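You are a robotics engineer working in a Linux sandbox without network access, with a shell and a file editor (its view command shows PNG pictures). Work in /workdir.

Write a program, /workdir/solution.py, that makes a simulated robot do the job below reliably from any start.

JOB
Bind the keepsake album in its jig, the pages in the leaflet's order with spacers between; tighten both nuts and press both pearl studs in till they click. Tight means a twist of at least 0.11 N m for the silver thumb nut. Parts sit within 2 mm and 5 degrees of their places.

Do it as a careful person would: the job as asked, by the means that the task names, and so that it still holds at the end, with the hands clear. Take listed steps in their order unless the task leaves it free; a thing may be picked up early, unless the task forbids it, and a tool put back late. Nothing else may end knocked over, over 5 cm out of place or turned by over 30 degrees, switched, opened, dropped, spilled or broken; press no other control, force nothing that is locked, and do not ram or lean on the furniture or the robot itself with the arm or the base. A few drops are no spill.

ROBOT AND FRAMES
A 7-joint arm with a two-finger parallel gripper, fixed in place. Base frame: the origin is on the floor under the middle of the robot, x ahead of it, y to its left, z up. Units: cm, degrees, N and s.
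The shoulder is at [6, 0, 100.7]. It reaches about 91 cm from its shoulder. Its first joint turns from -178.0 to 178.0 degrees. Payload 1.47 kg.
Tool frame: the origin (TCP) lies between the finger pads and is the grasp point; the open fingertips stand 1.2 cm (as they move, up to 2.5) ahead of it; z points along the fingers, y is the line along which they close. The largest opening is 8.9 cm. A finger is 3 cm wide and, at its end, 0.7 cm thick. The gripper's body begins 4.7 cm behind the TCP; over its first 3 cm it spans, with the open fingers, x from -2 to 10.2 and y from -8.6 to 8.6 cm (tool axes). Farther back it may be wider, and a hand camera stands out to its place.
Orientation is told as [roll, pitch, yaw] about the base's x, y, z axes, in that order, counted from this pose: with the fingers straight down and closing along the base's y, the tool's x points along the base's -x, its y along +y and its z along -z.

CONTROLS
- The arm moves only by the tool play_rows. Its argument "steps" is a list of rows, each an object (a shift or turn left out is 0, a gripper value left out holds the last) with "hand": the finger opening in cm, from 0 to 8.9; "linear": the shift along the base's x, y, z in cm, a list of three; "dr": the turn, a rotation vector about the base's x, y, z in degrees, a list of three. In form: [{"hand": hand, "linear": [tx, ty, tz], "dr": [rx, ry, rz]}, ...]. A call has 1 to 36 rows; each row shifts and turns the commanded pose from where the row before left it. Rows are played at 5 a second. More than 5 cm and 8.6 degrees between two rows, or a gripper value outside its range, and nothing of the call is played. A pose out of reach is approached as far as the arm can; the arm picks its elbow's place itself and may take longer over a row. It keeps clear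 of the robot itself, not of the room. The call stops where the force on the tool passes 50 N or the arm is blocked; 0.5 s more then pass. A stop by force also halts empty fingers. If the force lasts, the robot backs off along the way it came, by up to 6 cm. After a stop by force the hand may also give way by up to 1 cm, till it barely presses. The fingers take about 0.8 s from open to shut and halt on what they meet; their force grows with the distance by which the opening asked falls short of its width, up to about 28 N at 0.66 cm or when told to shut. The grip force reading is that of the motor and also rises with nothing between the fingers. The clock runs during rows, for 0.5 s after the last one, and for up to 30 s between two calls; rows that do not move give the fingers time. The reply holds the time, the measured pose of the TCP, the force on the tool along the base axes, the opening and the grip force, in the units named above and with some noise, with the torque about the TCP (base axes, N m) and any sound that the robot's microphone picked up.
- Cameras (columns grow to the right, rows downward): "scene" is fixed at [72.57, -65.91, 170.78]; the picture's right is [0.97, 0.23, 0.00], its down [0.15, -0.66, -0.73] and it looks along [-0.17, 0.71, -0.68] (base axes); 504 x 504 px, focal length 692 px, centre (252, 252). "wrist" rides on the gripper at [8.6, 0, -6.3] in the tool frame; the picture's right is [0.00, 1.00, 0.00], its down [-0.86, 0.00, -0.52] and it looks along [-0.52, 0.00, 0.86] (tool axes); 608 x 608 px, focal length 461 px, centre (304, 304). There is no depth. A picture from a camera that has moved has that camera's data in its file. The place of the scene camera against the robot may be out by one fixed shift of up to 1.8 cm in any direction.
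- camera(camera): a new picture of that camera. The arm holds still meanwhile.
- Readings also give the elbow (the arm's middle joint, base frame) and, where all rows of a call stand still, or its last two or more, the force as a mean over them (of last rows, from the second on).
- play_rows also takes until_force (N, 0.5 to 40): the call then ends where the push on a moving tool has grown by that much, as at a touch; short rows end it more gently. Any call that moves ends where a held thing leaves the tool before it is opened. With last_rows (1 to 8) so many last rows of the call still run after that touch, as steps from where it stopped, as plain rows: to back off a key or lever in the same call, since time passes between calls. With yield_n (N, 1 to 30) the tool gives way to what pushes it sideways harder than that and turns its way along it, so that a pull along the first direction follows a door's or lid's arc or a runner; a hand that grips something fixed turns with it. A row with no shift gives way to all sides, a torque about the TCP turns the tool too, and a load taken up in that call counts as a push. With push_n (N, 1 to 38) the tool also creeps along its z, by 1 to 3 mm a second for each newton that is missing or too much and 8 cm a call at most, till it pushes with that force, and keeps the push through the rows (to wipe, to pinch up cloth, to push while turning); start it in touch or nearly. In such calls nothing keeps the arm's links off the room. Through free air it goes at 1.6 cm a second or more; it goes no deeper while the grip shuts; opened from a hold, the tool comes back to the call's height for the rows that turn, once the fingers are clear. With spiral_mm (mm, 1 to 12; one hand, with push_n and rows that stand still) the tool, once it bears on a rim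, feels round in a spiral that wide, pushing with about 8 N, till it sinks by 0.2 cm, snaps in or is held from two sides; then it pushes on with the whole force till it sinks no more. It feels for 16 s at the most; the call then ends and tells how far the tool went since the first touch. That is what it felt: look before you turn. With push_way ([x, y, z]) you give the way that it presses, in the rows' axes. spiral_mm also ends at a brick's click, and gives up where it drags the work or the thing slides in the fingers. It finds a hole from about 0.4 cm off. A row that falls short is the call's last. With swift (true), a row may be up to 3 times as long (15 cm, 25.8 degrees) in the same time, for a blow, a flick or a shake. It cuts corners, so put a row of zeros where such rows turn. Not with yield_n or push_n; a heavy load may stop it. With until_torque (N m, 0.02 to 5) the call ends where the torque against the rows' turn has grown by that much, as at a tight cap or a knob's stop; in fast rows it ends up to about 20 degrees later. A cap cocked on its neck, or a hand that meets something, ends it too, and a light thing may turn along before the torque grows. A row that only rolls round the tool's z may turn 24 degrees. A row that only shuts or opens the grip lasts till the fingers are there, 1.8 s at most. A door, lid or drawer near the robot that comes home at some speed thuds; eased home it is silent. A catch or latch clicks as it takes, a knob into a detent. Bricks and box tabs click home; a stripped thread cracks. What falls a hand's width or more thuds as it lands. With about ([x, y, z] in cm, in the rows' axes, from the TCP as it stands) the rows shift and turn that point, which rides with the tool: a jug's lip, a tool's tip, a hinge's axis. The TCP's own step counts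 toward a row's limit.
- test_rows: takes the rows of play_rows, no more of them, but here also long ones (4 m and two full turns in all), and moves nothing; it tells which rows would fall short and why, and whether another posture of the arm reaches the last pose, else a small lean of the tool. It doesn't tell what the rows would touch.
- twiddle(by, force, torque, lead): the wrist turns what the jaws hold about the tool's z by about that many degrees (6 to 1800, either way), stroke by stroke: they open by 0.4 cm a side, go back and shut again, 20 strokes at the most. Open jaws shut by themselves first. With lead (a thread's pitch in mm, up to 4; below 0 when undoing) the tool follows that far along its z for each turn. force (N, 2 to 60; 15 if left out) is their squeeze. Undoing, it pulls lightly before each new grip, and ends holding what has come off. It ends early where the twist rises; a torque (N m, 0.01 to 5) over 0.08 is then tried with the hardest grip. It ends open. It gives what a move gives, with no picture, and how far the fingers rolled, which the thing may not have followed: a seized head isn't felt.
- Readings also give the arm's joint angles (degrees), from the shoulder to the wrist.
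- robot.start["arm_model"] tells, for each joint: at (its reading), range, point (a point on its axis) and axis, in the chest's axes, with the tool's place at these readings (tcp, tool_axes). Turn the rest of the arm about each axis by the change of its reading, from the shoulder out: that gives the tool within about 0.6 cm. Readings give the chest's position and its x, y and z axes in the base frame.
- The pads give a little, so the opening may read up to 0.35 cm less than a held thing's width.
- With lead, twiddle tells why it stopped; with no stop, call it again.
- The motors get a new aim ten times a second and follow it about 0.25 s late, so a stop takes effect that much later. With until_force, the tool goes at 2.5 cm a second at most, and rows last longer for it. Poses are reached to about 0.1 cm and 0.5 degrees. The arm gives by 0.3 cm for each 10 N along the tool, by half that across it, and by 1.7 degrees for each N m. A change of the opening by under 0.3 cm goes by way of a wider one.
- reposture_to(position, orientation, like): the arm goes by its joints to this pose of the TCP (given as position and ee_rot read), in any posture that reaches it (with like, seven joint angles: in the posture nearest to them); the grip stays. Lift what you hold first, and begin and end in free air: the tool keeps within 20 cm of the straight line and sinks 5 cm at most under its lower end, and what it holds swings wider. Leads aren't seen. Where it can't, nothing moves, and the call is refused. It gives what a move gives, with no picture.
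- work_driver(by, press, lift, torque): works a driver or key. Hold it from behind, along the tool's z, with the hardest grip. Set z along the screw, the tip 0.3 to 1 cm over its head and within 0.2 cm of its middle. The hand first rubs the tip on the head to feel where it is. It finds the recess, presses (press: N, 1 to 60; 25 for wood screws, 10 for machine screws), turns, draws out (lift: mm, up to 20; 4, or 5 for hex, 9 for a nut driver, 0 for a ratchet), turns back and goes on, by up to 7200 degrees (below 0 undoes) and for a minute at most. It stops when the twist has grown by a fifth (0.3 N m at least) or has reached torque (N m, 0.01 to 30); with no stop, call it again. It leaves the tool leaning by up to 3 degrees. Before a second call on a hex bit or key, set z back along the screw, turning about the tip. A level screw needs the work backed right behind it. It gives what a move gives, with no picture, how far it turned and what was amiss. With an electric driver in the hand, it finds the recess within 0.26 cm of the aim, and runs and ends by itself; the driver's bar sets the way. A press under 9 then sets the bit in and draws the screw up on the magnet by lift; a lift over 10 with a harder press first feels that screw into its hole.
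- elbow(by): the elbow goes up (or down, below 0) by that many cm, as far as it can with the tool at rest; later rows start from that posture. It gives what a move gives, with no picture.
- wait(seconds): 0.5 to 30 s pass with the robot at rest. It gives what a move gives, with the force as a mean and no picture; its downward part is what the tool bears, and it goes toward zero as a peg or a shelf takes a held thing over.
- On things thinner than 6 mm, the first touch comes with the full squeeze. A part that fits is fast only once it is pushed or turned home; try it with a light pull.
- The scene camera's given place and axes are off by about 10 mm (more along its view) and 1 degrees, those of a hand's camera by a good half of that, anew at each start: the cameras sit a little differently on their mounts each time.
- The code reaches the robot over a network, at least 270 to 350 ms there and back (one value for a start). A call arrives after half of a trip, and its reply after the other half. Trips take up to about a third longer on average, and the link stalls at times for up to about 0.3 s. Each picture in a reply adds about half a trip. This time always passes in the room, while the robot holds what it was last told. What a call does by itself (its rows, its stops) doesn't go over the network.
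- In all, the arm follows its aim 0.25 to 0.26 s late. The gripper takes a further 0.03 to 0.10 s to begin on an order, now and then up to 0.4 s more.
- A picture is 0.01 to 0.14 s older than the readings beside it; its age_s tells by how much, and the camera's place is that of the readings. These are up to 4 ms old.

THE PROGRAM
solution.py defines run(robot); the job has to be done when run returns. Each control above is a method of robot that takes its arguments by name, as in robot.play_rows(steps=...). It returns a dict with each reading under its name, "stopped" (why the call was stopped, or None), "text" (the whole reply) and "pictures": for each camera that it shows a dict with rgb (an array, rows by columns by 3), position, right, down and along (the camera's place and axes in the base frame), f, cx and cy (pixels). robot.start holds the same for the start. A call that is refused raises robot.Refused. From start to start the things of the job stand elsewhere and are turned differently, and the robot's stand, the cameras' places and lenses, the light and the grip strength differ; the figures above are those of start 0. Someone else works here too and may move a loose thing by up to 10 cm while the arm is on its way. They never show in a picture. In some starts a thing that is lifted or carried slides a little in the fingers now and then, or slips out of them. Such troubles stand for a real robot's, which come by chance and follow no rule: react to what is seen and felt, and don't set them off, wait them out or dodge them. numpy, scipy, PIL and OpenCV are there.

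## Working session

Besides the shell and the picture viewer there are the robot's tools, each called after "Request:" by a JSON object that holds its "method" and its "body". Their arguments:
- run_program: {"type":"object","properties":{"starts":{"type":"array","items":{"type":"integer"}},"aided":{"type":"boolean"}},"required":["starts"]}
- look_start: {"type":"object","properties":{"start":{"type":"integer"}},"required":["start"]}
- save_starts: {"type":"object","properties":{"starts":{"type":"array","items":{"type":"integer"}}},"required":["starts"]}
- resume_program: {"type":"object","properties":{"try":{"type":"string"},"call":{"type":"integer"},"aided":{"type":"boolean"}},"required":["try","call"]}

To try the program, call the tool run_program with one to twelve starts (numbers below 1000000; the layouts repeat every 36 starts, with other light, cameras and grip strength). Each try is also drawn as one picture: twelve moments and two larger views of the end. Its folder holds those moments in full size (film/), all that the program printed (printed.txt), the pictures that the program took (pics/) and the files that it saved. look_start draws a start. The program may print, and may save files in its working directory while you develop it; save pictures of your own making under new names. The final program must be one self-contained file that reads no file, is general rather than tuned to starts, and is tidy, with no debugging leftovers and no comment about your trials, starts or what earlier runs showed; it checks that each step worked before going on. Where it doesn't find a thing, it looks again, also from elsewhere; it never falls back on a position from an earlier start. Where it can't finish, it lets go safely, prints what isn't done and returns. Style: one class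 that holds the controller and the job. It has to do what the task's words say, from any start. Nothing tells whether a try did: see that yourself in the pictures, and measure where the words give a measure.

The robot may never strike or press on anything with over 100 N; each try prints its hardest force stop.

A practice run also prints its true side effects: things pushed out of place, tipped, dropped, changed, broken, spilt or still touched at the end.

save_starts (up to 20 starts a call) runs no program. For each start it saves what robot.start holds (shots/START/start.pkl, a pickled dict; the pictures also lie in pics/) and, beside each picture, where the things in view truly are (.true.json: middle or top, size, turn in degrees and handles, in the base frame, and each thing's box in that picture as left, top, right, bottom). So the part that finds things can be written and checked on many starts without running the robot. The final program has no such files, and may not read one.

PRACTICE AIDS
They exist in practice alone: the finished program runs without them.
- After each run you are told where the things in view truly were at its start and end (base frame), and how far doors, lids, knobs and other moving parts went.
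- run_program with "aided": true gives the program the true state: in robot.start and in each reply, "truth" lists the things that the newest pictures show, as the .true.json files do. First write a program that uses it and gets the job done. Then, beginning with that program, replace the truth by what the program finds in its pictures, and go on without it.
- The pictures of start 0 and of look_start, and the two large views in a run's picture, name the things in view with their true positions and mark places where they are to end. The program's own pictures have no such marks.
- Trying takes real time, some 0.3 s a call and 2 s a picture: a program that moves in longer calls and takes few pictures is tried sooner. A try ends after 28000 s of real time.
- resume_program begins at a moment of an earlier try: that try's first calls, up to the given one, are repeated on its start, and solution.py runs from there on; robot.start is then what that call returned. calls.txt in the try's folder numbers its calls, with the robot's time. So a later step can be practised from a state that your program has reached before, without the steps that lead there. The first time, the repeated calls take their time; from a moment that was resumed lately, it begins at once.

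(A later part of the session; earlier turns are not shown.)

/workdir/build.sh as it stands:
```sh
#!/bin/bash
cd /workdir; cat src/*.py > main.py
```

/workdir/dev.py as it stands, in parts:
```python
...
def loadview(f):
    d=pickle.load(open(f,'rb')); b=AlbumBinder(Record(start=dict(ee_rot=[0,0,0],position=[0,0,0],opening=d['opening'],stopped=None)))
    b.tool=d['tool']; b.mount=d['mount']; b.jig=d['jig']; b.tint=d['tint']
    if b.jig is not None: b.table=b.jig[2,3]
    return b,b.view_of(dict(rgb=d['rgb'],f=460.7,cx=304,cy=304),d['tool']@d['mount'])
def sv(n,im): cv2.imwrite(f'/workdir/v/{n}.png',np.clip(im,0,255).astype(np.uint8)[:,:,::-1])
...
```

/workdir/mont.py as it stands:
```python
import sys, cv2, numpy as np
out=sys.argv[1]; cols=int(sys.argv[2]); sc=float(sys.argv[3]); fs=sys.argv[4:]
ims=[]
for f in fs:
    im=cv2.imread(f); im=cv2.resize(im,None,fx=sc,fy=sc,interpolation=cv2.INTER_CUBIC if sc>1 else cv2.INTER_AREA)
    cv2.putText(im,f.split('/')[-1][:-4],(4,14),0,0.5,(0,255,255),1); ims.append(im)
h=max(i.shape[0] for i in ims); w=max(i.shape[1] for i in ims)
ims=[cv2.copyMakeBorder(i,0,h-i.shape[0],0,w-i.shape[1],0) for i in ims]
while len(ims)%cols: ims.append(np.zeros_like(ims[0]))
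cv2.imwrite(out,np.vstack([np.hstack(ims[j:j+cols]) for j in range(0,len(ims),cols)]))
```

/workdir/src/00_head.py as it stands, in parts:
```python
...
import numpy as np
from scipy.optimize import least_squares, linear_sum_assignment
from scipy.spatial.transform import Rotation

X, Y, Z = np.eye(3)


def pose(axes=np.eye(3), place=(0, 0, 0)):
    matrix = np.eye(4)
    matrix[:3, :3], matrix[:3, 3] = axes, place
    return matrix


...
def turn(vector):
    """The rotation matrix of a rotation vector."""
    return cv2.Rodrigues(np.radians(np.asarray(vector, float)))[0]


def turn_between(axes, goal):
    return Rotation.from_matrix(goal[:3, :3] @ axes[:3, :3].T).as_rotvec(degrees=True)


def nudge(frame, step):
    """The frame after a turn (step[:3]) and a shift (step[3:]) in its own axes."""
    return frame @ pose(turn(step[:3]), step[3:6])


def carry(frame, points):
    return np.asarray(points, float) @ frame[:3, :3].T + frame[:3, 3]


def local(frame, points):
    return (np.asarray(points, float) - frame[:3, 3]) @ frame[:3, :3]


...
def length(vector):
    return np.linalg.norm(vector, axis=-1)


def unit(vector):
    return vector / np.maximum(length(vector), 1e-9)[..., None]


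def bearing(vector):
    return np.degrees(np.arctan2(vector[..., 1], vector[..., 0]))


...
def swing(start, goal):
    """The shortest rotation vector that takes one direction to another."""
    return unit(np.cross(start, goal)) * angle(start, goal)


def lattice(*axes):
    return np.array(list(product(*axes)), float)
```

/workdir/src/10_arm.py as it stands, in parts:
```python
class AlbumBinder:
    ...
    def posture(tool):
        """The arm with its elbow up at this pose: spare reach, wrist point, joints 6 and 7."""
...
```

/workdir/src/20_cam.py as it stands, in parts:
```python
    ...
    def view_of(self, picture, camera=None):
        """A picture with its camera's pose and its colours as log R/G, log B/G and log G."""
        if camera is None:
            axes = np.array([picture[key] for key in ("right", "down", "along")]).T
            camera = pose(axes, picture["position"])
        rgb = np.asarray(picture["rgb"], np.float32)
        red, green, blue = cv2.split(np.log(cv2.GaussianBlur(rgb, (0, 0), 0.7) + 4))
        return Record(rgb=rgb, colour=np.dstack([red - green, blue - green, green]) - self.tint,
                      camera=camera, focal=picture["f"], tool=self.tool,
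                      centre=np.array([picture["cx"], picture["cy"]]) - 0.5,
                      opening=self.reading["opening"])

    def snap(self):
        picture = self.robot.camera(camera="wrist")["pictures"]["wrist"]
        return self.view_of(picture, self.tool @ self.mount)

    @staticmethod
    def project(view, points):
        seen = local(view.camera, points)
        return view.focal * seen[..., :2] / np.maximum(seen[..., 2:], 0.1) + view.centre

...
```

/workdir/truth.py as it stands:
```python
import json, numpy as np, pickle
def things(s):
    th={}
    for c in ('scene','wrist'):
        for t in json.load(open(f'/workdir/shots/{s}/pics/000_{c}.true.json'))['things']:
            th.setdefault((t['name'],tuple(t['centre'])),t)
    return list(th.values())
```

```bash
cd /workdir; ls runs/008_start0 runs/007_start8 runs/007_start34 shots/0 shots/0/pics; python3 -c "
from truth import *
for t in things(0): print(t)
"; python3 mont.py v/m.png 3 1 runs/008_start0/pics/*0{09,10,11,12,13,14}*wrist.png 2>&1 | tail -1; ls runs/008_start0/pics
```

```text
runs/007_start34:
calls.txt
film
film.png
log.pkl
pics
printed.txt
solution.py

runs/007_start8:
calls.txt
film
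film.png
log.pkl
pics
printed.txt
solution.py

runs/008_start0:
calls.txt
film
film.png
pics
printed.txt
solution.py
v001.pkl
v002.pkl
v003.pkl
v004.pkl
v005.pkl
v006.pkl
v007.pkl
v008.pkl
v009.pkl
v010.pkl
v011.pkl
v012.pkl
v013.pkl
v014.pkl
v015.pkl
v016.pkl

shots/0:
pics
start.pkl

shots/0/pics:
000_scene.json
000_scene.png
000_scene.true.json
000_wrist.json
000_wrist.png
000_wrist.true.json
{'name': 'spacer strip', 'centre': [33.7, 38.4, 75.8], 'size': [11.0, 1.4, 0.4], 'yaw': -45.0, 'tilt': 0, 'foot_top_z': [75.6, 76.0], 'box': [168, 214, 197, 247]}
{'name': 'pink page', 'centre': [77.6, 9.2, 75.9], 'size': [11.0, 5.2, 0.6], 'yaw': -46.0, 'tilt': 0, 'foot_top_z': [75.6, 76.2], 'box': [343, 350, 405, 407]}
{'name': 'spacer strip', 'centre': [36.6, 41.2, 75.8], 'size': [11.0, 1.4, 0.4], 'yaw': -45.0, 'tilt': 0, 'foot_top_z': [75.6, 76.0], 'box': [185, 208, 214, 240]}
{'name': 'yellow page', 'centre': [74.1, 24.7, 75.9], 'size': [11.0, 5.2, 0.6], 'yaw': -46.0, 'tilt': 0, 'foot_top_z': [75.6, 76.2], 'box': [337, 287, 392, 334]}
{'name': 'spacer strip', 'centre': [39.4, 44.0, 75.8], 'size': [11.0, 1.4, 0.4], 'yaw': -45.0, 'tilt': 0, 'foot_top_z': [75.6, 76.0], 'box': [201, 203, 231, 233]}
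{'name': 'green page', 'centre': [71.6, 3.5, 75.9], 'size': [11.0, 5.2, 0.6], 'yaw': -46.0, 'tilt': 0, 'foot_top_z': [75.6, 76.2], 'box': [304, 369, 366, 429]}
{'name': 'spacer strip', 'centre': [42.3, 46.8, 75.8], 'size': [11.0, 1.4, 0.4], 'yaw': -45.0, 'tilt': 0, 'foot_top_z': [75.6, 76.0], 'box': [217, 197, 247, 227]}
{'name': 'blue page', 'centre': [68.2, 19.0, 75.9], 'size': [11.0, 5.2, 0.6], 'yaw': -46.0, 'tilt': 0, 'foot_top_z': [75.6, 76.2], 'box': [301, 302, 357, 352]}
{'name': 'spacer strip', 'centre': [45.1, 49.7, 75.8], 'size': [11.0, 1.4, 0.4], 'yaw': -45.0, 'tilt': 0, 'foot_top_z': [75.6, 76.0], 'box': [232, 191, 263, 221]}
{'name': 'purple page', 'centre': [62.3, 13.3, 75.9], 'size': [11.0, 5.2, 0.6], 'yaw': -46.0, 'tilt': 0, 'foot_top_z': [75.6, 76.2], 'box': [263, 318, 319, 370]}
{'name': 'spacer strip', 'centre': [48.0, 52.5, 75.8], 'size': [11.0, 1.4, 0.4], 'yaw': -45.0, 'tilt': 0, 'foot_top_z': [75.6, 76.0], 'box': [247, 186, 278, 215]}
{'name': 'front cover', 'centre': [88.8, 16.9, 75.3], 'size': [11.0, 5.2, 0.4], 'yaw': -71.0, 'tilt': 11, 'foot_top_z': [74.0, 76.6], 'box': [418, 336, 466, 380]}
{'name': 'silver thumb nut', 'centre': [30.5, 48.7, 75.3], 'size': [1.8, 1.7, 1.1], 'yaw': 90.0, 'tilt': 0, 'foot_top_z': [74.8, 75.9], 'box': [179, 196, 187, 204]}
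{'name': 'pearl stud', 'centre': [53.1, 20.7, 74.8], 'size': [1.5, 1.5, 1.5], 'yaw': -13.0, 'tilt': 0, 'foot_top_z': [74.0, 75.5], 'box': [247, 305, 255, 313]}
{'name': 'silver thumb nut', 'centre': [34.7, 54.0, 75.3], 'size': [1.8, 1.7, 1.1], 'yaw': 35.0, 'tilt': 0, 'foot_top_z': [74.8, 75.9], 'box': [203, 185, 211, 193]}
{'name': 'spacer rest', 'centre': [38.7, 47.6, 74.8], 'size': [17.8, 23.6, 1.6], 'yaw': -45.0, 'tilt': 0, 'foot_top_z': [74.0, 75.6], 'box': [152, 174, 283, 255]}

000_scene.json
000_scene.png
000_wrist.json
000_wrist.png
004_wrist.json
004_wrist.png
006_wrist.json
006_wrist.png
009_wrist.json
009_wrist.png
011_wrist.json
011_wrist.png
014_wrist.json
014_wrist.png
016_wrist.json
016_wrist.png
019_wrist.json
019_wrist.png
021_wrist.json
021_wrist.png
025_wrist.json
025_wrist.png
027_wrist.json
027_wrist.png
074_wrist.json
074_wrist.png
076_wrist.json
076_wrist.png
080_wrist.json
080_wrist.png
082_wrist.json
082_wrist.png
085_wrist.json
085_wrist.png
087_wrist.json
087_wrist.png
```

View /workdir/start0/pics/000_scene.png

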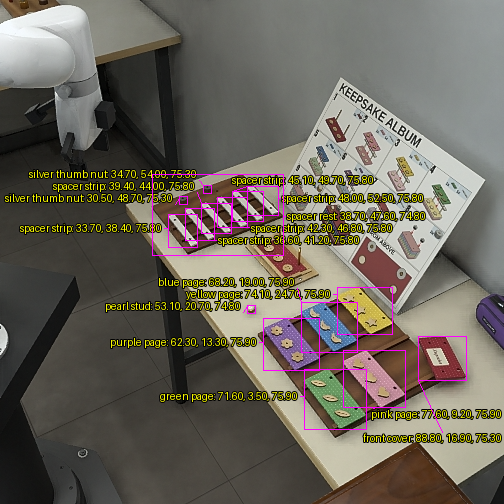

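```bash
cd /workdir; p=runs/008_start0/pics; python3 mont.py v/m.png 3 1 $p/025_wrist.png $p/074_wrist.png $p/080_wrist.png $p/082_wrist.png $p/085_wrist.png $p/006_wrist.png; ls runs/007_start8/pics
```

```text
000_scene.json
000_scene.png
000_wrist.json
000_wrist.png
003_wrist.json
003_wrist.png
006_wrist.json
006_wrist.png
008_wrist.json
008_wrist.png
011_wrist.json
011_wrist.png
013_wrist.json
013_wrist.png
016_wrist.json
016_wrist.png
018_wrist.json
018_wrist.png
021_wrist.json
021_wrist.png
023_wrist.json
023_wrist.png
026_wrist.json
026_wrist.png
028_wrist.json
028_wrist.png
031_wrist.json
031_wrist.png
033_wrist.json
033_wrist.png
036_wrist.json
036_wrist.png
040_wrist.json
040_wrist.png
042_wrist.json
042_wrist.png
044_wrist.json
044_wrist.png
047_wrist.json
047_wrist.png
049_wrist.json
049_wrist.png
052_wrist.json
052_wrist.png
```

View /workdir/v/m.png

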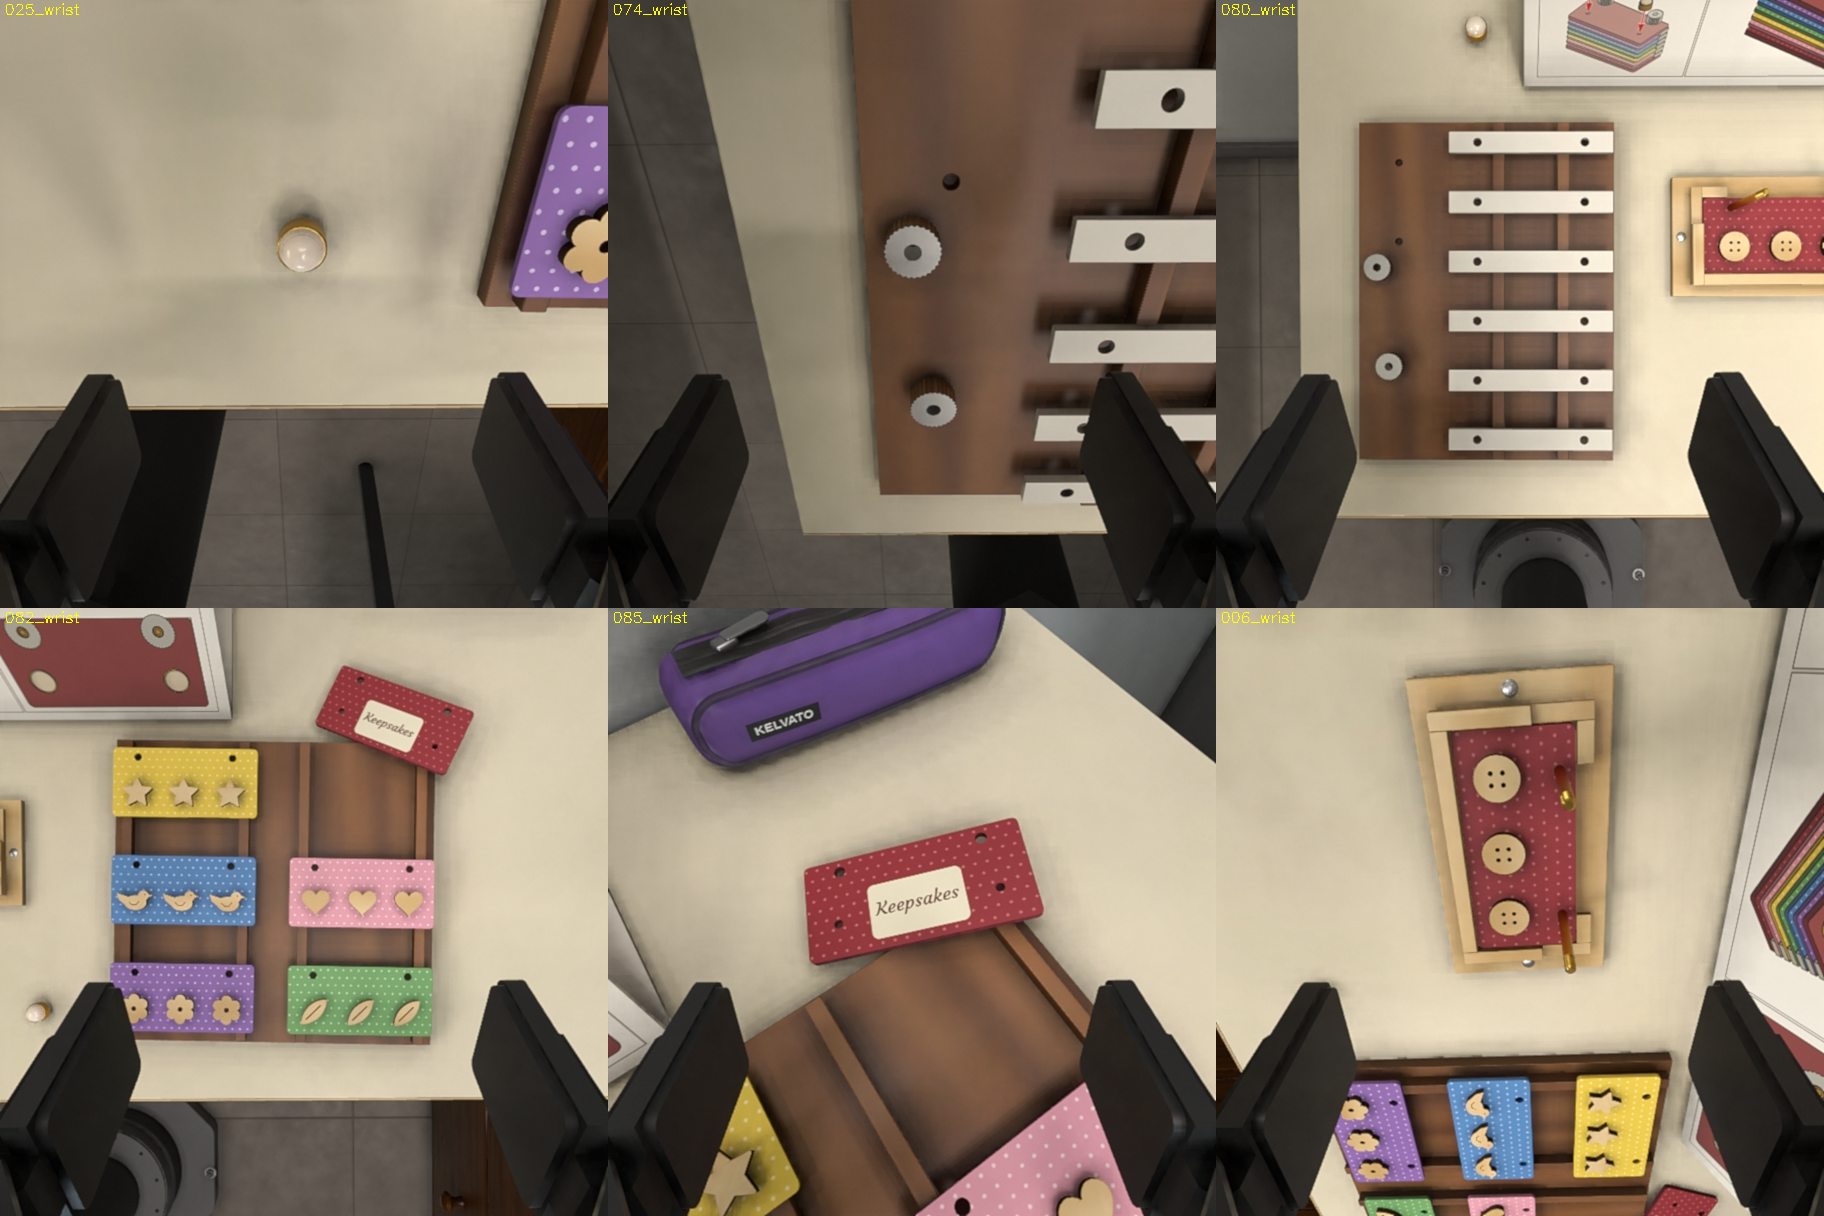

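```bash
cd /workdir; python3 - <<'E'
import re
h=open('src/00_head.py').read().rstrip('\n')+'''


def box(frame, *spans):
    """A box, as a pose whose axes are its half edges. A single number spans both ways."""
    spans = np.array([span if np.ndim(span) else (-span, span) for span in spans], float)
    return frame @ pose(np.diag(np.ptp(spans, axis=1) / 2), spans.mean(1))


def corners(solid):
    return carry(solid, CUBE)


def gap(ones, others):
    """The least gap between two lists of boxes, by their separating axes; below 0 they overlap."""
    one, other = (np.swapaxes(np.array(boxes)[:, :3], 1, 2) for boxes in (ones, others))
    one, other = np.broadcast_arrays(one[:, None], other[None])
    edges = np.concatenate([one[..., :3, :], other[..., :3, :]], -2)
    crossed = np.cross(one[..., :3, None, :], other[..., None, :3, :]).reshape(*one.shape[:2], 9, 3)
    axes = unit(np.concatenate([edges, crossed + (0, 0, 1e-7)], -2))
    apart = abs(axes @ (one - other)[..., 3, :, None])[..., 0]
    return (apart - abs(axes @ np.swapaxes(edges, -1, -2)).sum(-1)).max(-1).min()


'''
h=h.replace("X, Y, Z = np.eye(3)\n","X, Y, Z = np.eye(3)\nCUBE = np.array(list(product((-1.0, 1.0), repeat=3)))\n")
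open('src/00_head.py','w').write(h)
E
cat > src/01_const.py <<'E'
# The robot.
DOWN = np.diag([-1.0, 1.0, -1.0])
SHOULDER = np.array([6.0, 0.0, 100.7])
UPPER_ARM, FOREARM, WRIST_OFFSET, HAND_LENGTH = 29.77, 35.12, 7.6, 24.7
FOREARM_SKEW = 12.75
CAMERA_MOUNT = pose(np.array([[0, 1, 0], [-0.856, 0, -0.517], [-0.517, 0, 0.856]]).T,
                    (8.64, 0, -6.35))
WIDE_OPEN, FINGER_HALF_WIDTH = 8.9, 1.48
USUAL_TABLE_HEIGHT = 75.0

# The kit. Colours are log R/G and log B/G.
PAGE_LENGTH, PAGE_WIDTH, ORNAMENT = 11.0, 5.2, 0.4
POST_X, POST_Y, POST_TOP, BACK_COVER_TOP = 3.6, 1.9, 5.7, 1.0
STUD_X, STUD_Y = 3.9, -0.7
BUTTON_X, BUTTON_Y, BUTTON_RADIUS, BUTTON_EYE = 3.5, -0.7, 1.05, 0.26
TABLE_COLOUR, BROWN = (0.05, -0.15), (0.48, -0.39)
PAGE_COLOURS = {"pink": (0.32, 0.03), "yellow": (0.14, -0.87), "green": (-0.35, -0.47),
                "blue": (-0.36, 0.26), "purple": (0.28, 0.37)}


def plate(name, colour, size, holes=(), relief=0.0, rails=()):
    """A flat kind of thing; its holes come in mirrored pairs, each as x, y and radius."""
    return Record(name=name, colour=np.array(colour), size=np.array(size), relief=relief, rails=rails,
                  holes=np.reshape([(side * x, y, r) for x, y, r in holes for side in (-1, 1)], (-1, 3)))


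PAGES = [plate(name + " page", colour, (PAGE_LENGTH, PAGE_WIDTH, 0.2), [(POST_X, POST_Y, 0.29)], ORNAMENT)
         for name, colour in PAGE_COLOURS.items()]
COVER = plate("front cover", (0.9, 0.04), (PAGE_LENGTH, PAGE_WIDTH, 0.4),
              [(POST_X, POST_Y, 0.29), (STUD_X, STUD_Y, 0.22)])
SPACER = plate("spacer", (0.03, -0.05), (PAGE_LENGTH, 1.4, 0.4), [(POST_X, 0, 0.29)])
PAGE_REST = plate("page rest", BROWN, (25.0, 23.6, 0.8), rails=(-11.2, -2.35, 2.35, 11.2))
SPACER_REST = plate("spacer rest", BROWN, (17.8, 23.6, 0.8), rails=(0.8, 5.2))


E
cat > src/35_plates.py <<'E'

    # ---------------------------------------------------------------- finding flat things

    @staticmethod
    def likeness(colours, colour, spread=0.2):
        return np.exp(-np.sum(((colours[..., :len(colour)] - colour) / spread) ** 2, -1)).astype(np.float32)

    def sample(self, view, image, points):
        pixels = self.project(view, points).astype(np.float32)
        values = cv2.remap(image, pixels.reshape(-1, pixels.shape[-2], 2), None, cv2.INTER_LINEAR)
        return values.reshape(pixels.shape[:-1] + image.shape[2:])

    def shown(self, view, points):
        """Which of the points lie in the picture, clear of the fingers."""
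        return self.sample(view, view.clear, points) > 0.99

    @staticmethod
    def outline(kind):
        """Points on a plate's upper edges, the way out of the plate at each, and which are on holes."""
        half, rows = kind.size[:2] / 2, []
        for along, across, side in ((0, 1, -1), (0, 1, 1), (1, 0, -1), (1, 0, 1)):
            for share in np.linspace(-1, 1, 24 if along == 0 else 12):
                way, out = np.eye(3)[along], side * np.eye(3)[across]
                rows.append((*(way * share * (half[along] - 0.35) + out * half[across]), *out, 0))
        for x, y, radius in kind.holes:
            for way in (turn(Z * yaw)[0] for yaw in range(0, 360, 30)):
                rows.append((*((x, y, 0) + radius * way), *-way, 1))
        rows = np.array(rows)
        return rows[:, :3], rows[:, 3:6], rows[:, 6] > 0

    def plate_edges(self, view, kind, frame, reach):
        """Searches across the outline for the plate's edges; returns model points and seen lines."""
        points, outward, on_hole = self.outline(kind)
        facing = np.sum((local(frame, view.camera[:3, 3]) - points) * outward, 1) > 0
        if kind is not SPACER:
            points = points - np.outer(facing & ~on_hole, Z * kind.size[2])
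        pixel = length(frame[:3, 3] - view.camera[:3, 3]) / view.focal
        span = max(4, round(0.25 / pixel * 2))
        offsets = np.arange(-round(reach / pixel * 2) - span, round(reach / pixel * 2) + span + 1) * pixel / 2
        lines = carry(frame, points[:, None] + outward[:, None] * offsets[:, None])
        colours, clear = self.sample(view, view.colour, lines), self.shown(view, lines)
        face = self.face_colour(view, kind, frame)
        like = self.likeness(colours, face, np.array((0.12, 0.12, 0.25) if kind is SPACER else (0.22, 0.22, 1.2)))
        total = np.cumsum(like, 1)
        drop = (2 * total[:, span:-span] - total[:, :-2 * span] - total[:, 2 * span:]) / span
        rgb = gaussian_filter1d(self.sample(view, view.rgb, lines), 1.5, 1, order=1)
        slope = length(rgb)[:, span:-span]
        score = np.maximum(drop, 0) ** 2 * slope * np.exp(-0.7 * (offsets[span:-span] / reach) ** 2)
        rows, best = np.arange(len(points)), score.argmax(1)
        near = slope ** 4 * (abs(np.arange(slope.shape[1]) - best[:, None]) <= 3) + 1e-9
        offset = near @ offsets[span:-span] / near.sum(1)
        usable = clear[:, span:-span].all(1) & ~(facing & on_hole & (kind is not SPACER))
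        good = usable & (drop[rows, best] > 0.25)
        seen = carry(frame, points + outward * offset[:, None])
        along = np.cross(Z, outward) @ frame[:3, :3].T
        return Record(points=points[good], usable=usable.sum(),
                      planes=unit(np.cross(seen - view.camera[:3, 3], along))[good])

    def face_colour(self, view, kind, frame):
        """The colour that the plate's face has in this picture."""
        points = carry(frame, lattice(np.linspace(-0.45, 0.45, 15), np.linspace(-0.4, 0.4, 9), (0,)) * kind.size)
        colours = self.sample(view, view.colour, points)
        weights = self.likeness(colours, kind.colour) * self.shown(view, points)
        return np.median(colours[weights >= 0.5 * weights.max()], 0)

    def fit_plate(self, views, kind, frame, reaches=(1.0, 0.6, 0.3, 0.15), stiffness=(0.1, 0.1, 0, 0, 0, 0)):
        """Fits a plate's pose to its edges; returns the pose and the share of the outline that fits."""
        start = frame
        for reach in reaches:
            edges = [self.plate_edges(view, kind, frame, reach) for view in views]
            drift = np.r_[start[:3, :3].T @ turn_between(start, frame), local(start, frame[:3, 3])]

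            def misses(step):
                rays = [unit(carry(nudge(frame, step), edge.points) - view.camera[:3, 3])
                        for view, edge in zip(views, edges)]
                return np.concatenate([view.focal * np.sum(ray * edge.planes, 1) for view, ray, edge
                                       in zip(views, rays, edges)] + [(drift + step) * stiffness, 0.01 * step])

            fit = least_squares(misses, np.zeros(6), loss="cauchy", f_scale=0.4 + 3 * reach, max_nfev=15)
            frame = nudge(frame, fit.x)
        usable = max(sum(edge.usable for edge in edges), 40)
        return frame, (abs(fit.fun[:-12]) < 1.2).sum() / usable
E
python3 - <<'E'
s=open('/workdir/src/00_head.py').read()
s=s.replace("from scipy.optimize","from scipy.ndimage import gaussian_filter1d\nfrom scipy.optimize")
open('/workdir/src/00_head.py','w').write(s)
s=open('/workdir/src/20_cam.py').read()
s=s.replace('''                      opening=self.reading["opening"])
''','''                      clear=np.ones(rgb.shape[:2], np.float32))
''')
s=s.replace('''        picture = self.robot.camera(camera="wrist")["pictures"]["wrist"]
        return self.view_of(picture, self.tool @ self.mount)
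''','''        return self.hand_view(self.robot.camera(camera="wrist")["pictures"]["wrist"])

    def hand_view(self, picture):
        view = self.view_of(picture, self.tool @ self.mount)
        for solid in self.finger_boxes(self.tool, self.reading["opening"], 0.08):
            self.blank(view, view.clear, solid)
        return view

    def blank(self, view, image, solid):
        """Clears the part of an image that a box covers."""
        pixels = np.clip(self.project(view, corners(solid)), -1e5, 1e5)
        cv2.fillConvexPoly(image, cv2.convexHull(pixels.round().astype(np.int32)), 0)
''')
open('/workdir/src/20_cam.py','w').write(s)
s=open('/workdir/dev.py').read()
s=s.replace("b.view_of(dict(rgb=d['rgb'],f=460.7,cx=304,cy=304),d['tool']@d['mount'])","b.hand_view(dict(rgb=d['rgb'],f=460.7,cx=304,cy=304))")
open('/workdir/dev.py','w').write(s)
E
cat > src/15_room.py <<'E'

    # ---------------------------------------------------------------- keeping clear of things

    @staticmethod
    def fingertip(opening):
        """How far the fingertips stand ahead of the TCP."""
        return np.sqrt(5.5 ** 2 - (opening / 2 - 0.85) ** 2) - 2.98

    def finger_boxes(self, tool, opening, spare=0.0):
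        tip, inner = self.fingertip(opening) + spare, opening / 2 - spare
        return [box(tool, FINGER_HALF_WIDTH + spare, (side * inner, side * (inner + thick + 2 * spare)), span)
                for thick, span in ((0.7, (tip - 1.7, tip)), (1.5, (tip - 4, tip - 1.7)), (3, (-4.7, tip - 4)))
                for side in (-1, 1)]

    def hand_boxes(self, tool, opening):
        """The fingers, knuckles, body, its side box, the camera, the wrist and the forearm."""
        arm = self.posture(tool)
        forearm = pose(turn(swing(Z, arm.forearm)), arm.wrist)
        return self.finger_boxes(tool, opening) + [
            box(tool, 2, max(5.3, opening / 2 + 4.2), (-9, -4.7)), box(tool, 3.8, 5.3, (-15, -7.7)),
            box(tool, (-6, -3.5), 2, (-14, -9)), box(tool, (2, 11.5), 2, (-11, -4.7)),
            box(tool, 4.5, (-5.7, 4.5), (-30, -15)), box(forearm, 4.5, 4.5, (-25, 4.5))]
E
./build.sh; cat > t1.py <<'E'
from dev import *
import time
def draw(b,v,kind,F,im=None,sc=2):
    if im is None: im=cv2.resize(v.rgb*(0.6+0.4*v.clear[...,None]),None,fx=sc,fy=sc,interpolation=cv2.INTER_CUBIC)
    p,o,h=b.outline(kind)
    for q in (b.project(v,carry(F,p))+0.5)*sc-0.5: cv2.circle(im,tuple((q*16).astype(int)),16,(0,255,255),-1,cv2.LINE_AA,4)
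    return im
def desc(F,J=None):
    if J is not None: F=np.linalg.inv(J)@F
    return f"{F[:3,3]} yaw {bearing(F[:3,0]):.1f} tilt {(F[:3,:3].T@swing(Z,F[:3,2]))[:2].round(1)}"
if __name__=='__main__':
    from truth import things
    K={k.name:k for k in PAGES+[COVER,SPACER,PAGE_REST,SPACER_REST]}; K['spacer strip']=SPACER
    ims=[]
    for n in (13,14,15):
        b,v=loadview(f'runs/008_start0/v{n:03d}.pkl'); im=None
        for t in things(0):
            if t['name'] in K:
                k=K[t['name']]; c=np.array(t['centre']); c[2]+=(k.size[2]-k.relief)/2 if not k.rails else 0
                if not b.shown(v,c[None])[0]: continue
                F=pose(turn(Z*(t['yaw']+3)),c+(0.3,0.3,0)); t0=time.time()
                F,q=b.fit_plate([v],k,F); print(n,t['name'],c,t['yaw'],t['tilt'],desc(F),round(q,2),round(time.time()-t0,2))
                im=draw(b,v,k,F,im)
        ims.append(im)
    sv('m',np.hstack(ims[:2]))
E
python3 t1.py
```

```text
13 spacer strip [33.7 38.4 76. ] -45.0 0 [33.78 38.46 76.02] yaw -46.3 tilt [-4.   2.7] 1.0 0.08
13 spacer strip [36.6 41.2 76. ] -45.0 0 [36.62 41.26 76.05] yaw -45.7 tilt [-6.6  2.1] 1.0 0.12
13 spacer strip [39.4 44.  76. ] -45.0 0 [39.45 44.06 76.03] yaw -45.5 tilt [-1.4  1.3] 1.0 0.09
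13 spacer strip [42.3 46.8 76. ] -45.0 0 [42.3  46.85 76.09] yaw -45.2 tilt [4.  2.1] 1.0 0.08
13 spacer strip [45.1 49.7 76. ] -45.0 0 [45.14 49.64 76.1 ] yaw -44.8 tilt [10.   2.7] 1.0 0.09
13 spacer strip [48.  52.5 76. ] -45.0 0 [47.99 52.46 76.06] yaw -44.7 tilt [3.4 2. ] 1.0 0.06
13 spacer rest [38.7 47.6 74.8] -45.0 0 [38.71 47.69 74.74] yaw -45.4 tilt [ 0.1 -0. ] 0.99 0.05
14 pink page [77.6  9.2 75.8] -46.0 0 [77.6   9.15 76.04] yaw -46.3 tilt [0.7 2.7] 1.0 0.07
14 yellow page [74.1 24.7 75.8] -46.0 0 [74.16 24.66 75.82] yaw -46.4 tilt [ 1.5 -0.4] 1.0 0.06
14 green page [71.6  3.5 75.8] -46.0 0 [71.67  3.5  75.84] yaw -46.4 tilt [0.8 0.3] 1.0 0.07
14 blue page [68.2 19.  75.8] -46.0 0 [68.23 18.99 75.96] yaw -46.5 tilt [ 1.3 -1.3] 1.0 0.07
14 purple page [62.3 13.3 75.8] -46.0 0 [62.26 13.36 75.82] yaw -46.4 tilt [ 0.2 -0. ] 1.0 0.06
14 front cover [88.8 16.9 75.5] -71.0 11 [89.05 16.96 75.22] yaw -70.7 tilt [-3.7 -9.7] 0.88 0.07
15 pink page [77.6  9.2 75.8] -46.0 0 [77.58  9.11 75.69] yaw -46.4 tilt [0.4 0. ] 0.55 0.08
15 front cover [88.8 16.9 75.5] -71.0 11 [88.97 16.93 75.43] yaw -71.4 tilt [ -3.9 -11.3] 0.82 0.08
```

View /workdir/v/m.png

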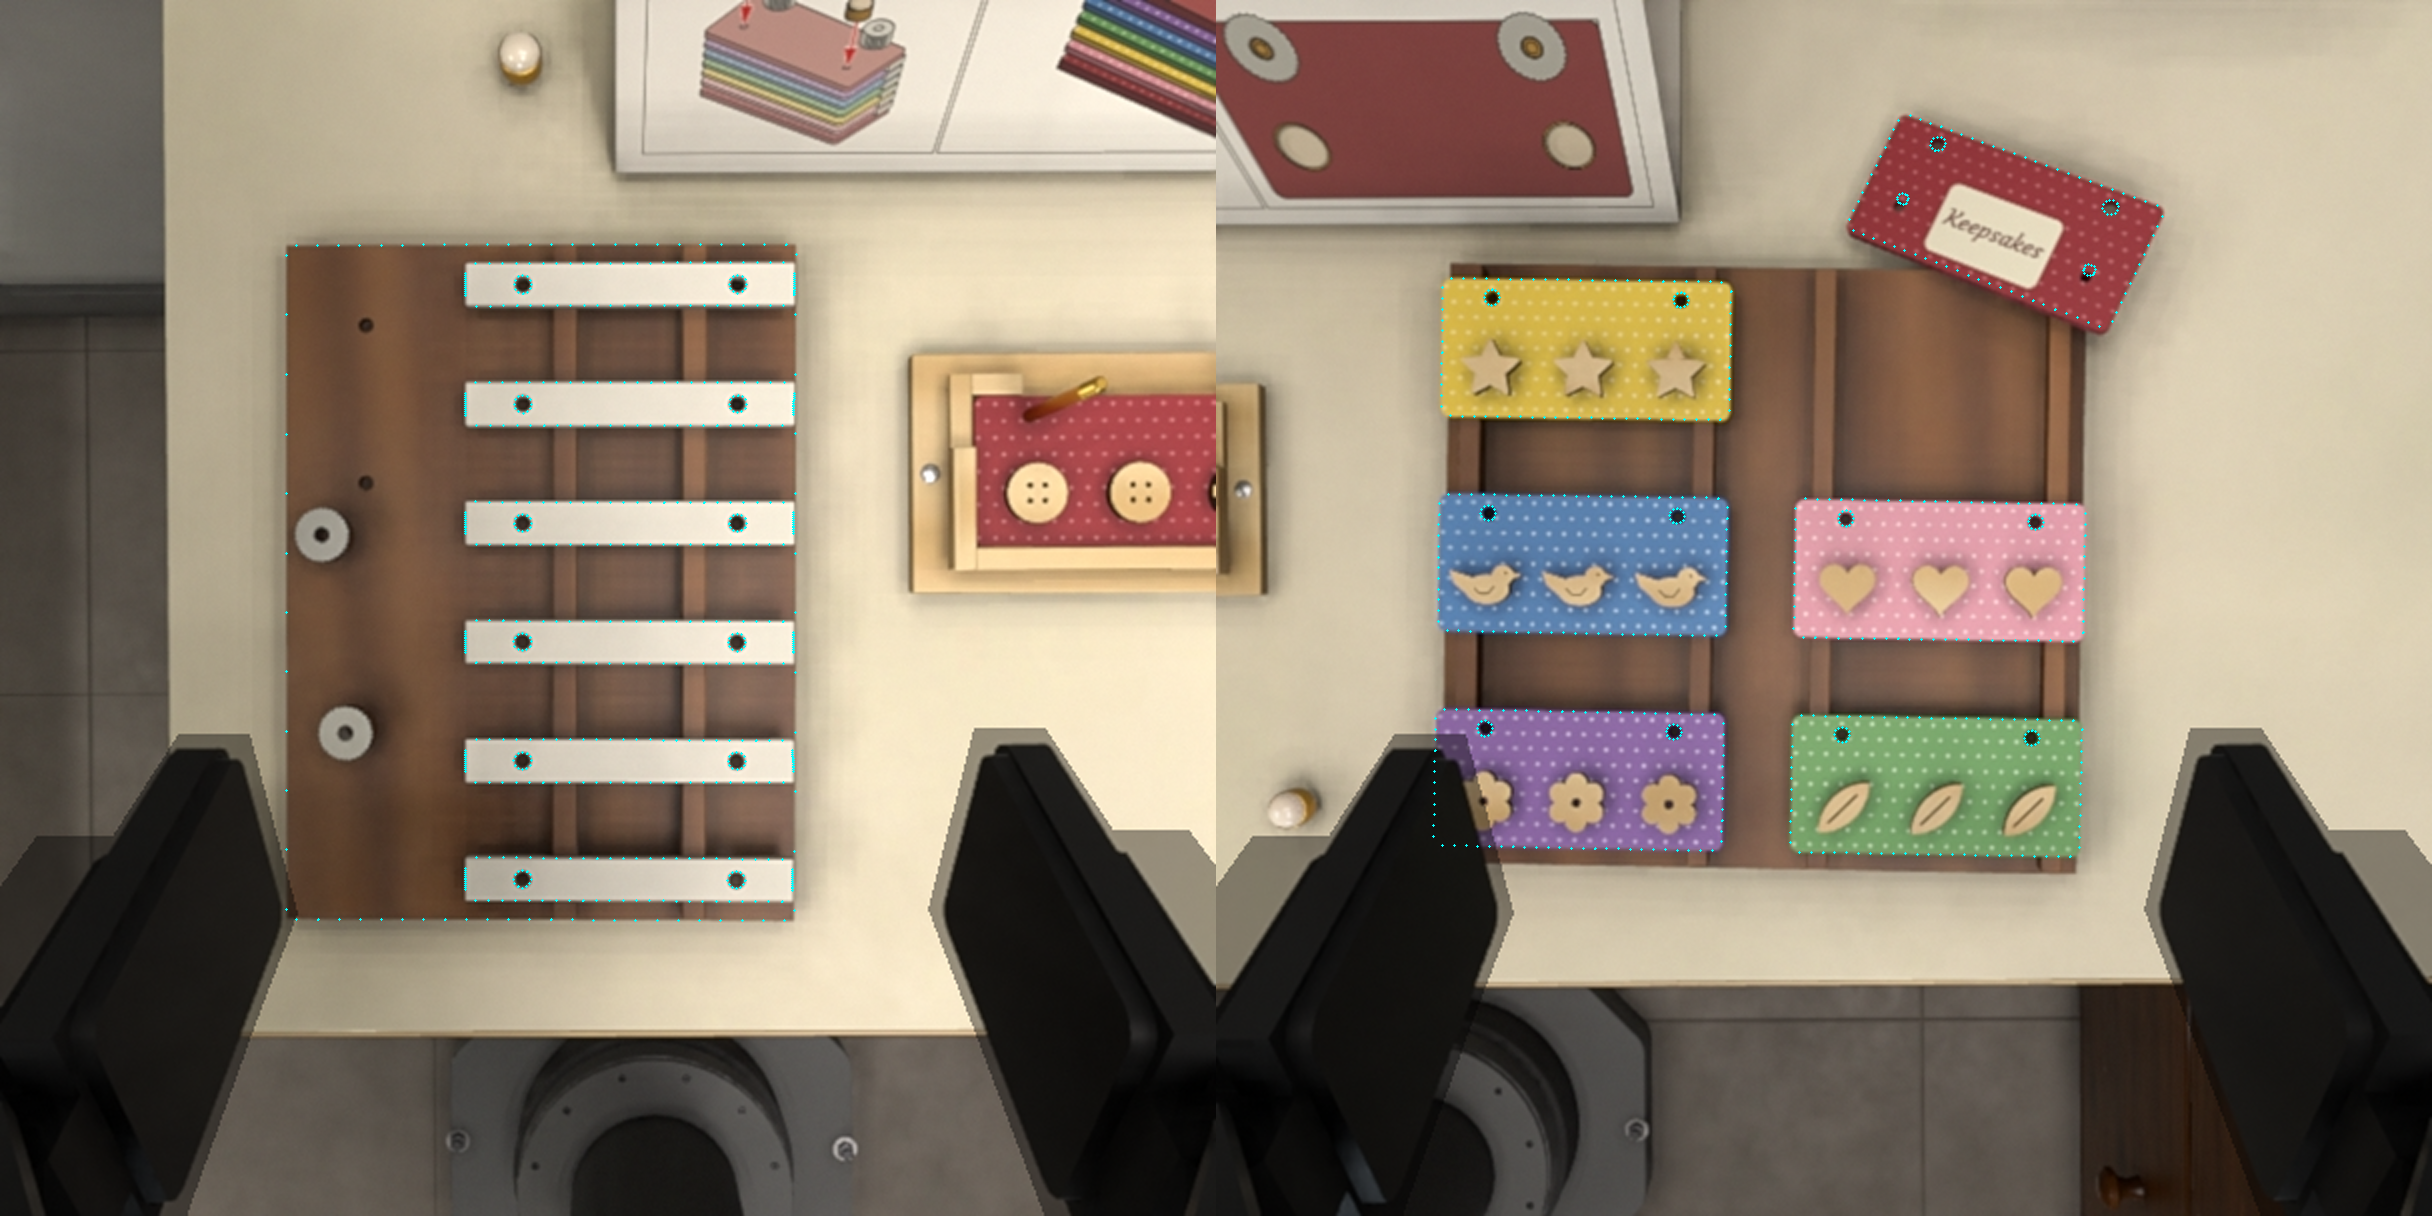

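```bash
cd /workdir; python3 - <<'E'
from truth import *
import collections
names=collections.Counter()
for s in range(36):
    th=things(s)
    for t in th: names[t['name']]+=1
    d={t['name']:t for t in th}
    print(s,[(k[:8],d[k]['centre'],d[k]['yaw']) for k in d if any(w in k for w in ('leaf','jig','back','rest'))])
print(names)
E
p=runs/007_start8/pics; python3 mont.py v/m.png 4 0.8 $p/03[136]_wrist.png $p/04*_wrist.png $p/052_wrist.png
```

```text
0 [('spacer r', [38.7, 47.6, 74.8], -45.0)]
1 [('back cov', [55.9, 28.7, 77.2], -45.0)]
2 []
3 []
4 []
5 [('page res', [66.8, 5.0, 74.8], -45.0)]
6 []
7 []
8 [('back cov', [45.2, 32.3, 77.2], -45.0)]
9 []
10 [('spacer r', [42.2, 34.5, 74.8], -50.0)]
11 []
12 []
13 []
14 []
15 []
16 []
17 []
18 []
19 []
20 []
21 []
22 []
23 []
24 []
25 []
26 []
27 []
28 [('spacer r', [38.9, 34.0, 74.8], -46.0)]
29 []
30 []
31 [('spacer r', [46.2, 39.7, 74.8], -45.0)]
32 [('back cov', [48.8, 21.6, 77.2], -45.0), ('album le', [64.3, 34.3, 87.3], -44.0)]
33 []
34 [('page res', [66.8, 6.1, 74.8], -45.0), ('back cov', [48.8, 28.7, 77.2], -45.0)]
35 []
Counter({'spacer strip': 216, 'silver thumb nut': 68, 'pearl stud': 65, 'pink page': 36, 'yellow page': 36, 'green page': 36, 'blue page': 36, 'purple page': 36, 'front cover': 36, 'spacer rest': 4, 'back cover': 4, 'page rest': 2, 'album leaflet': 1})
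```

View /workdir/v/m.png

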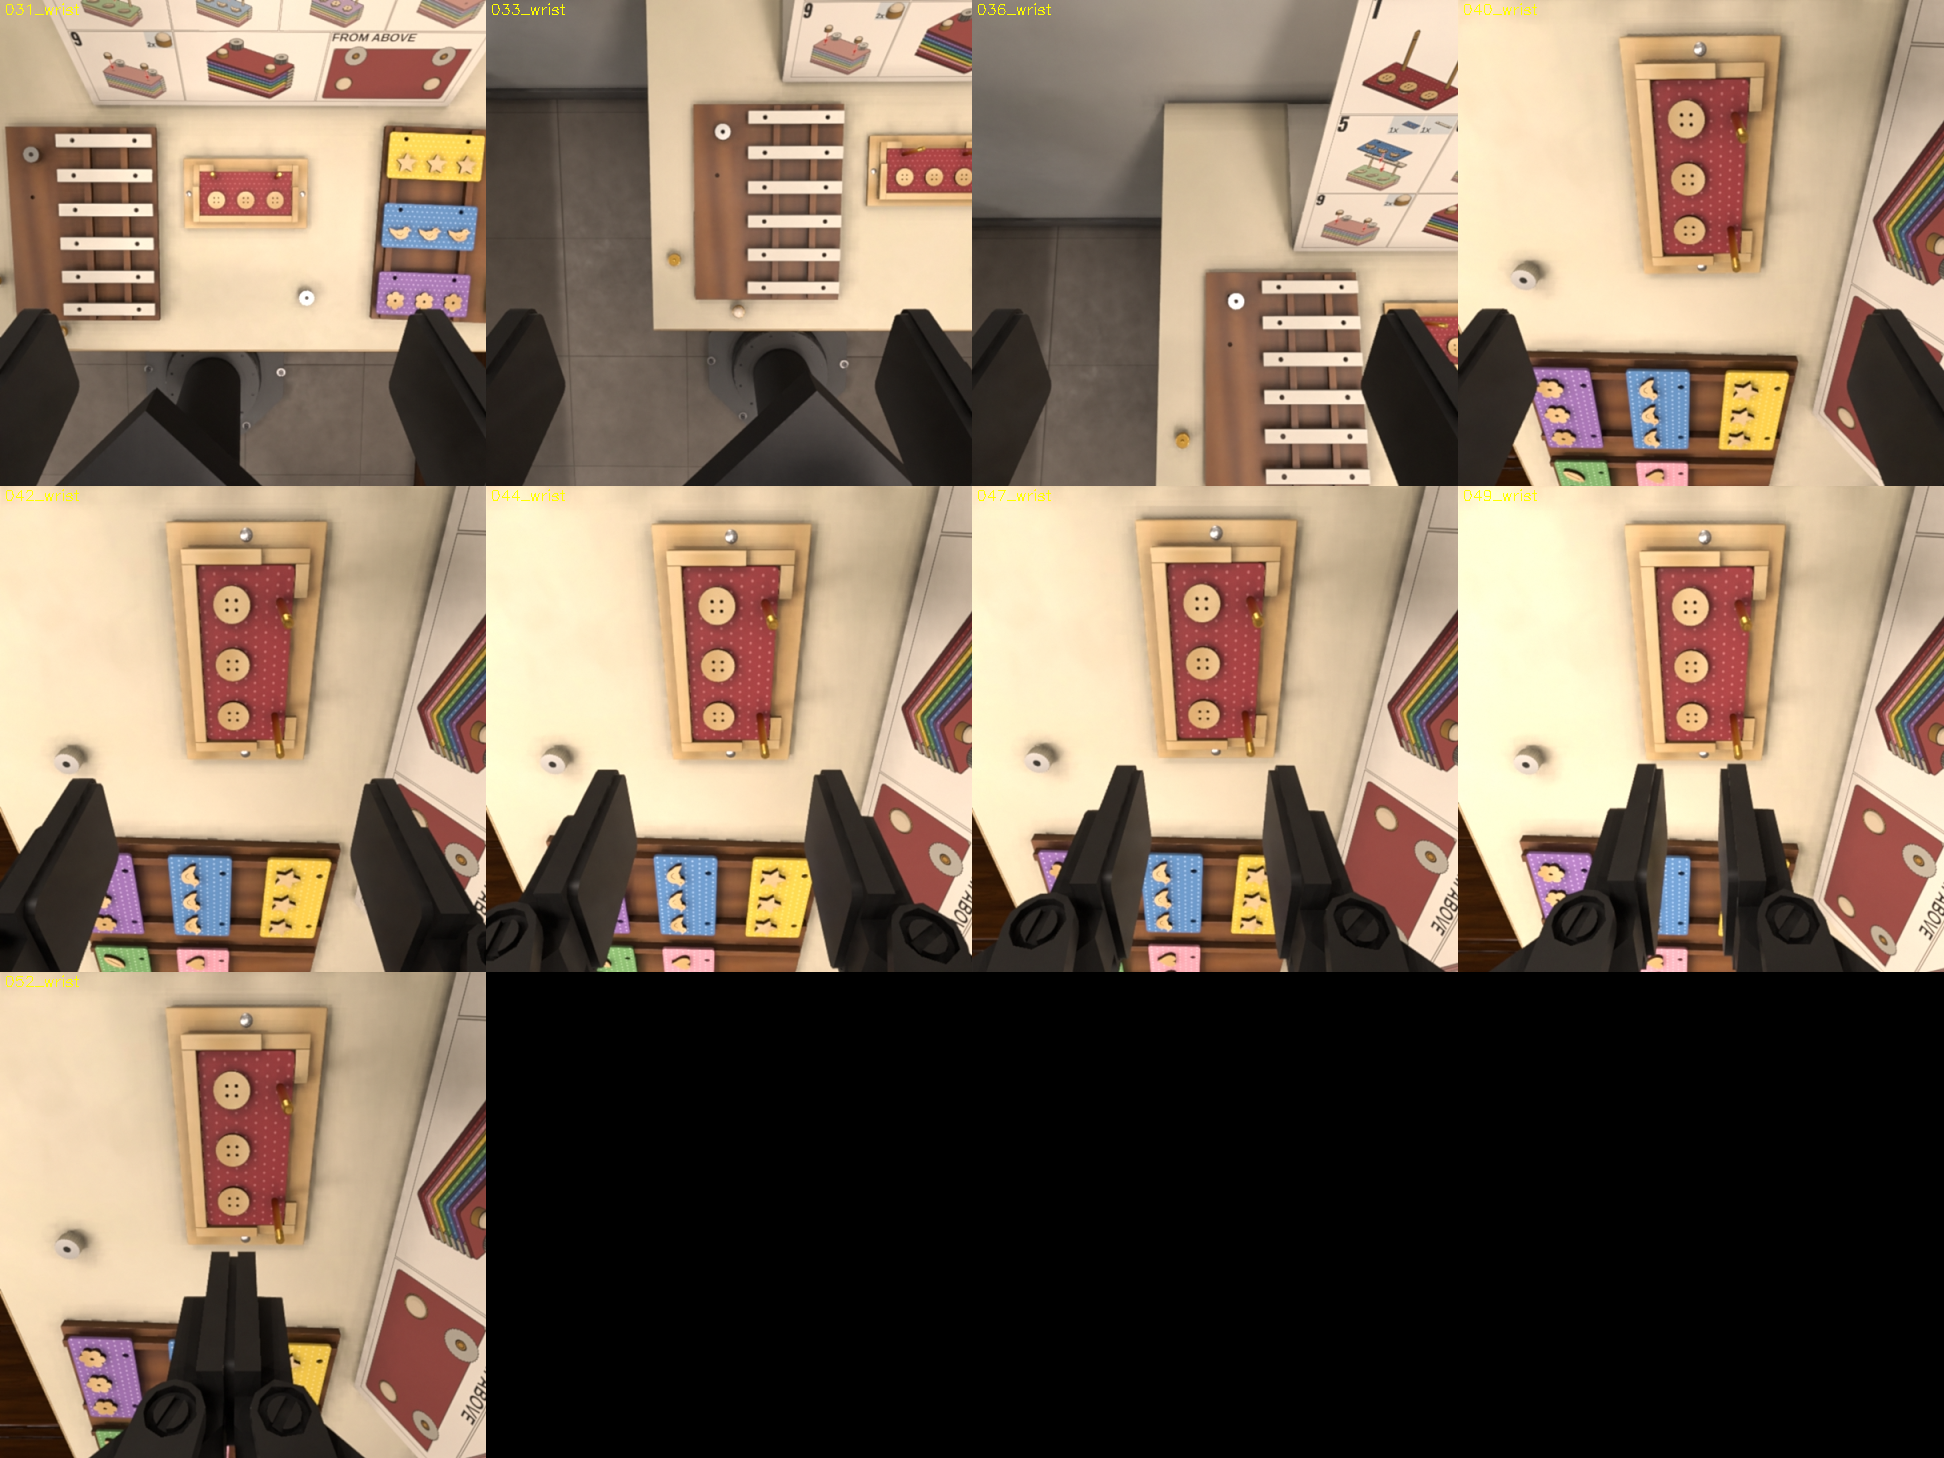

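```bash
cd /workdir; p=runs/007_start8/pics; q=runs/007_start34/pics; ls $q | grep png | tr '\n' ' '; python3 mont.py v/m.png 3 1 $p/02[136]_wrist.png $q/02[136]_wrist.png
```

```text
000_scene.png 000_wrist.png 004_wrist.png 007_wrist.png 009_wrist.png 012_wrist.png 014_wrist.png 017_wrist.png 019_wrist.png 022_wrist.png 024_wrist.png 027_wrist.png 029_wrist.png 032_wrist.png 034_wrist.png 037_wrist.png 041_wrist.png 043_wrist.png 045_wrist.png 048_wrist.png 050_wrist.png 053_wrist.png [ WARN:0@0.066] global loadsave.cpp:275 findDecoder imread_('runs/007_start34/pics/02[136]_wrist.png'): can't open/read file: check file path/integrity
Traceback (most recent call last):
  File "/workdir/mont.py", line 5, in <module>
    im=cv2.imread(f); im=cv2.resize(im,None,fx=sc,fy=sc,interpolation=cv2.INTER_CUBIC if sc>1 else cv2.INTER_AREA)
                         ~~~~~~~~~~^^^^^^^^^^^^^^^^^^^^^^^^^^^^^^^^^^^^^^^^^^^^^^^^^^^^^^^^^^^^^^^^^^^^^^^^^^^^^^^
cv2.error: OpenCV(4.12.0) /io/opencv/modules/imgproc/src/resize.cpp:4208: error: (-215:Assertion failed) !ssize.empty() in function 'resize'
```

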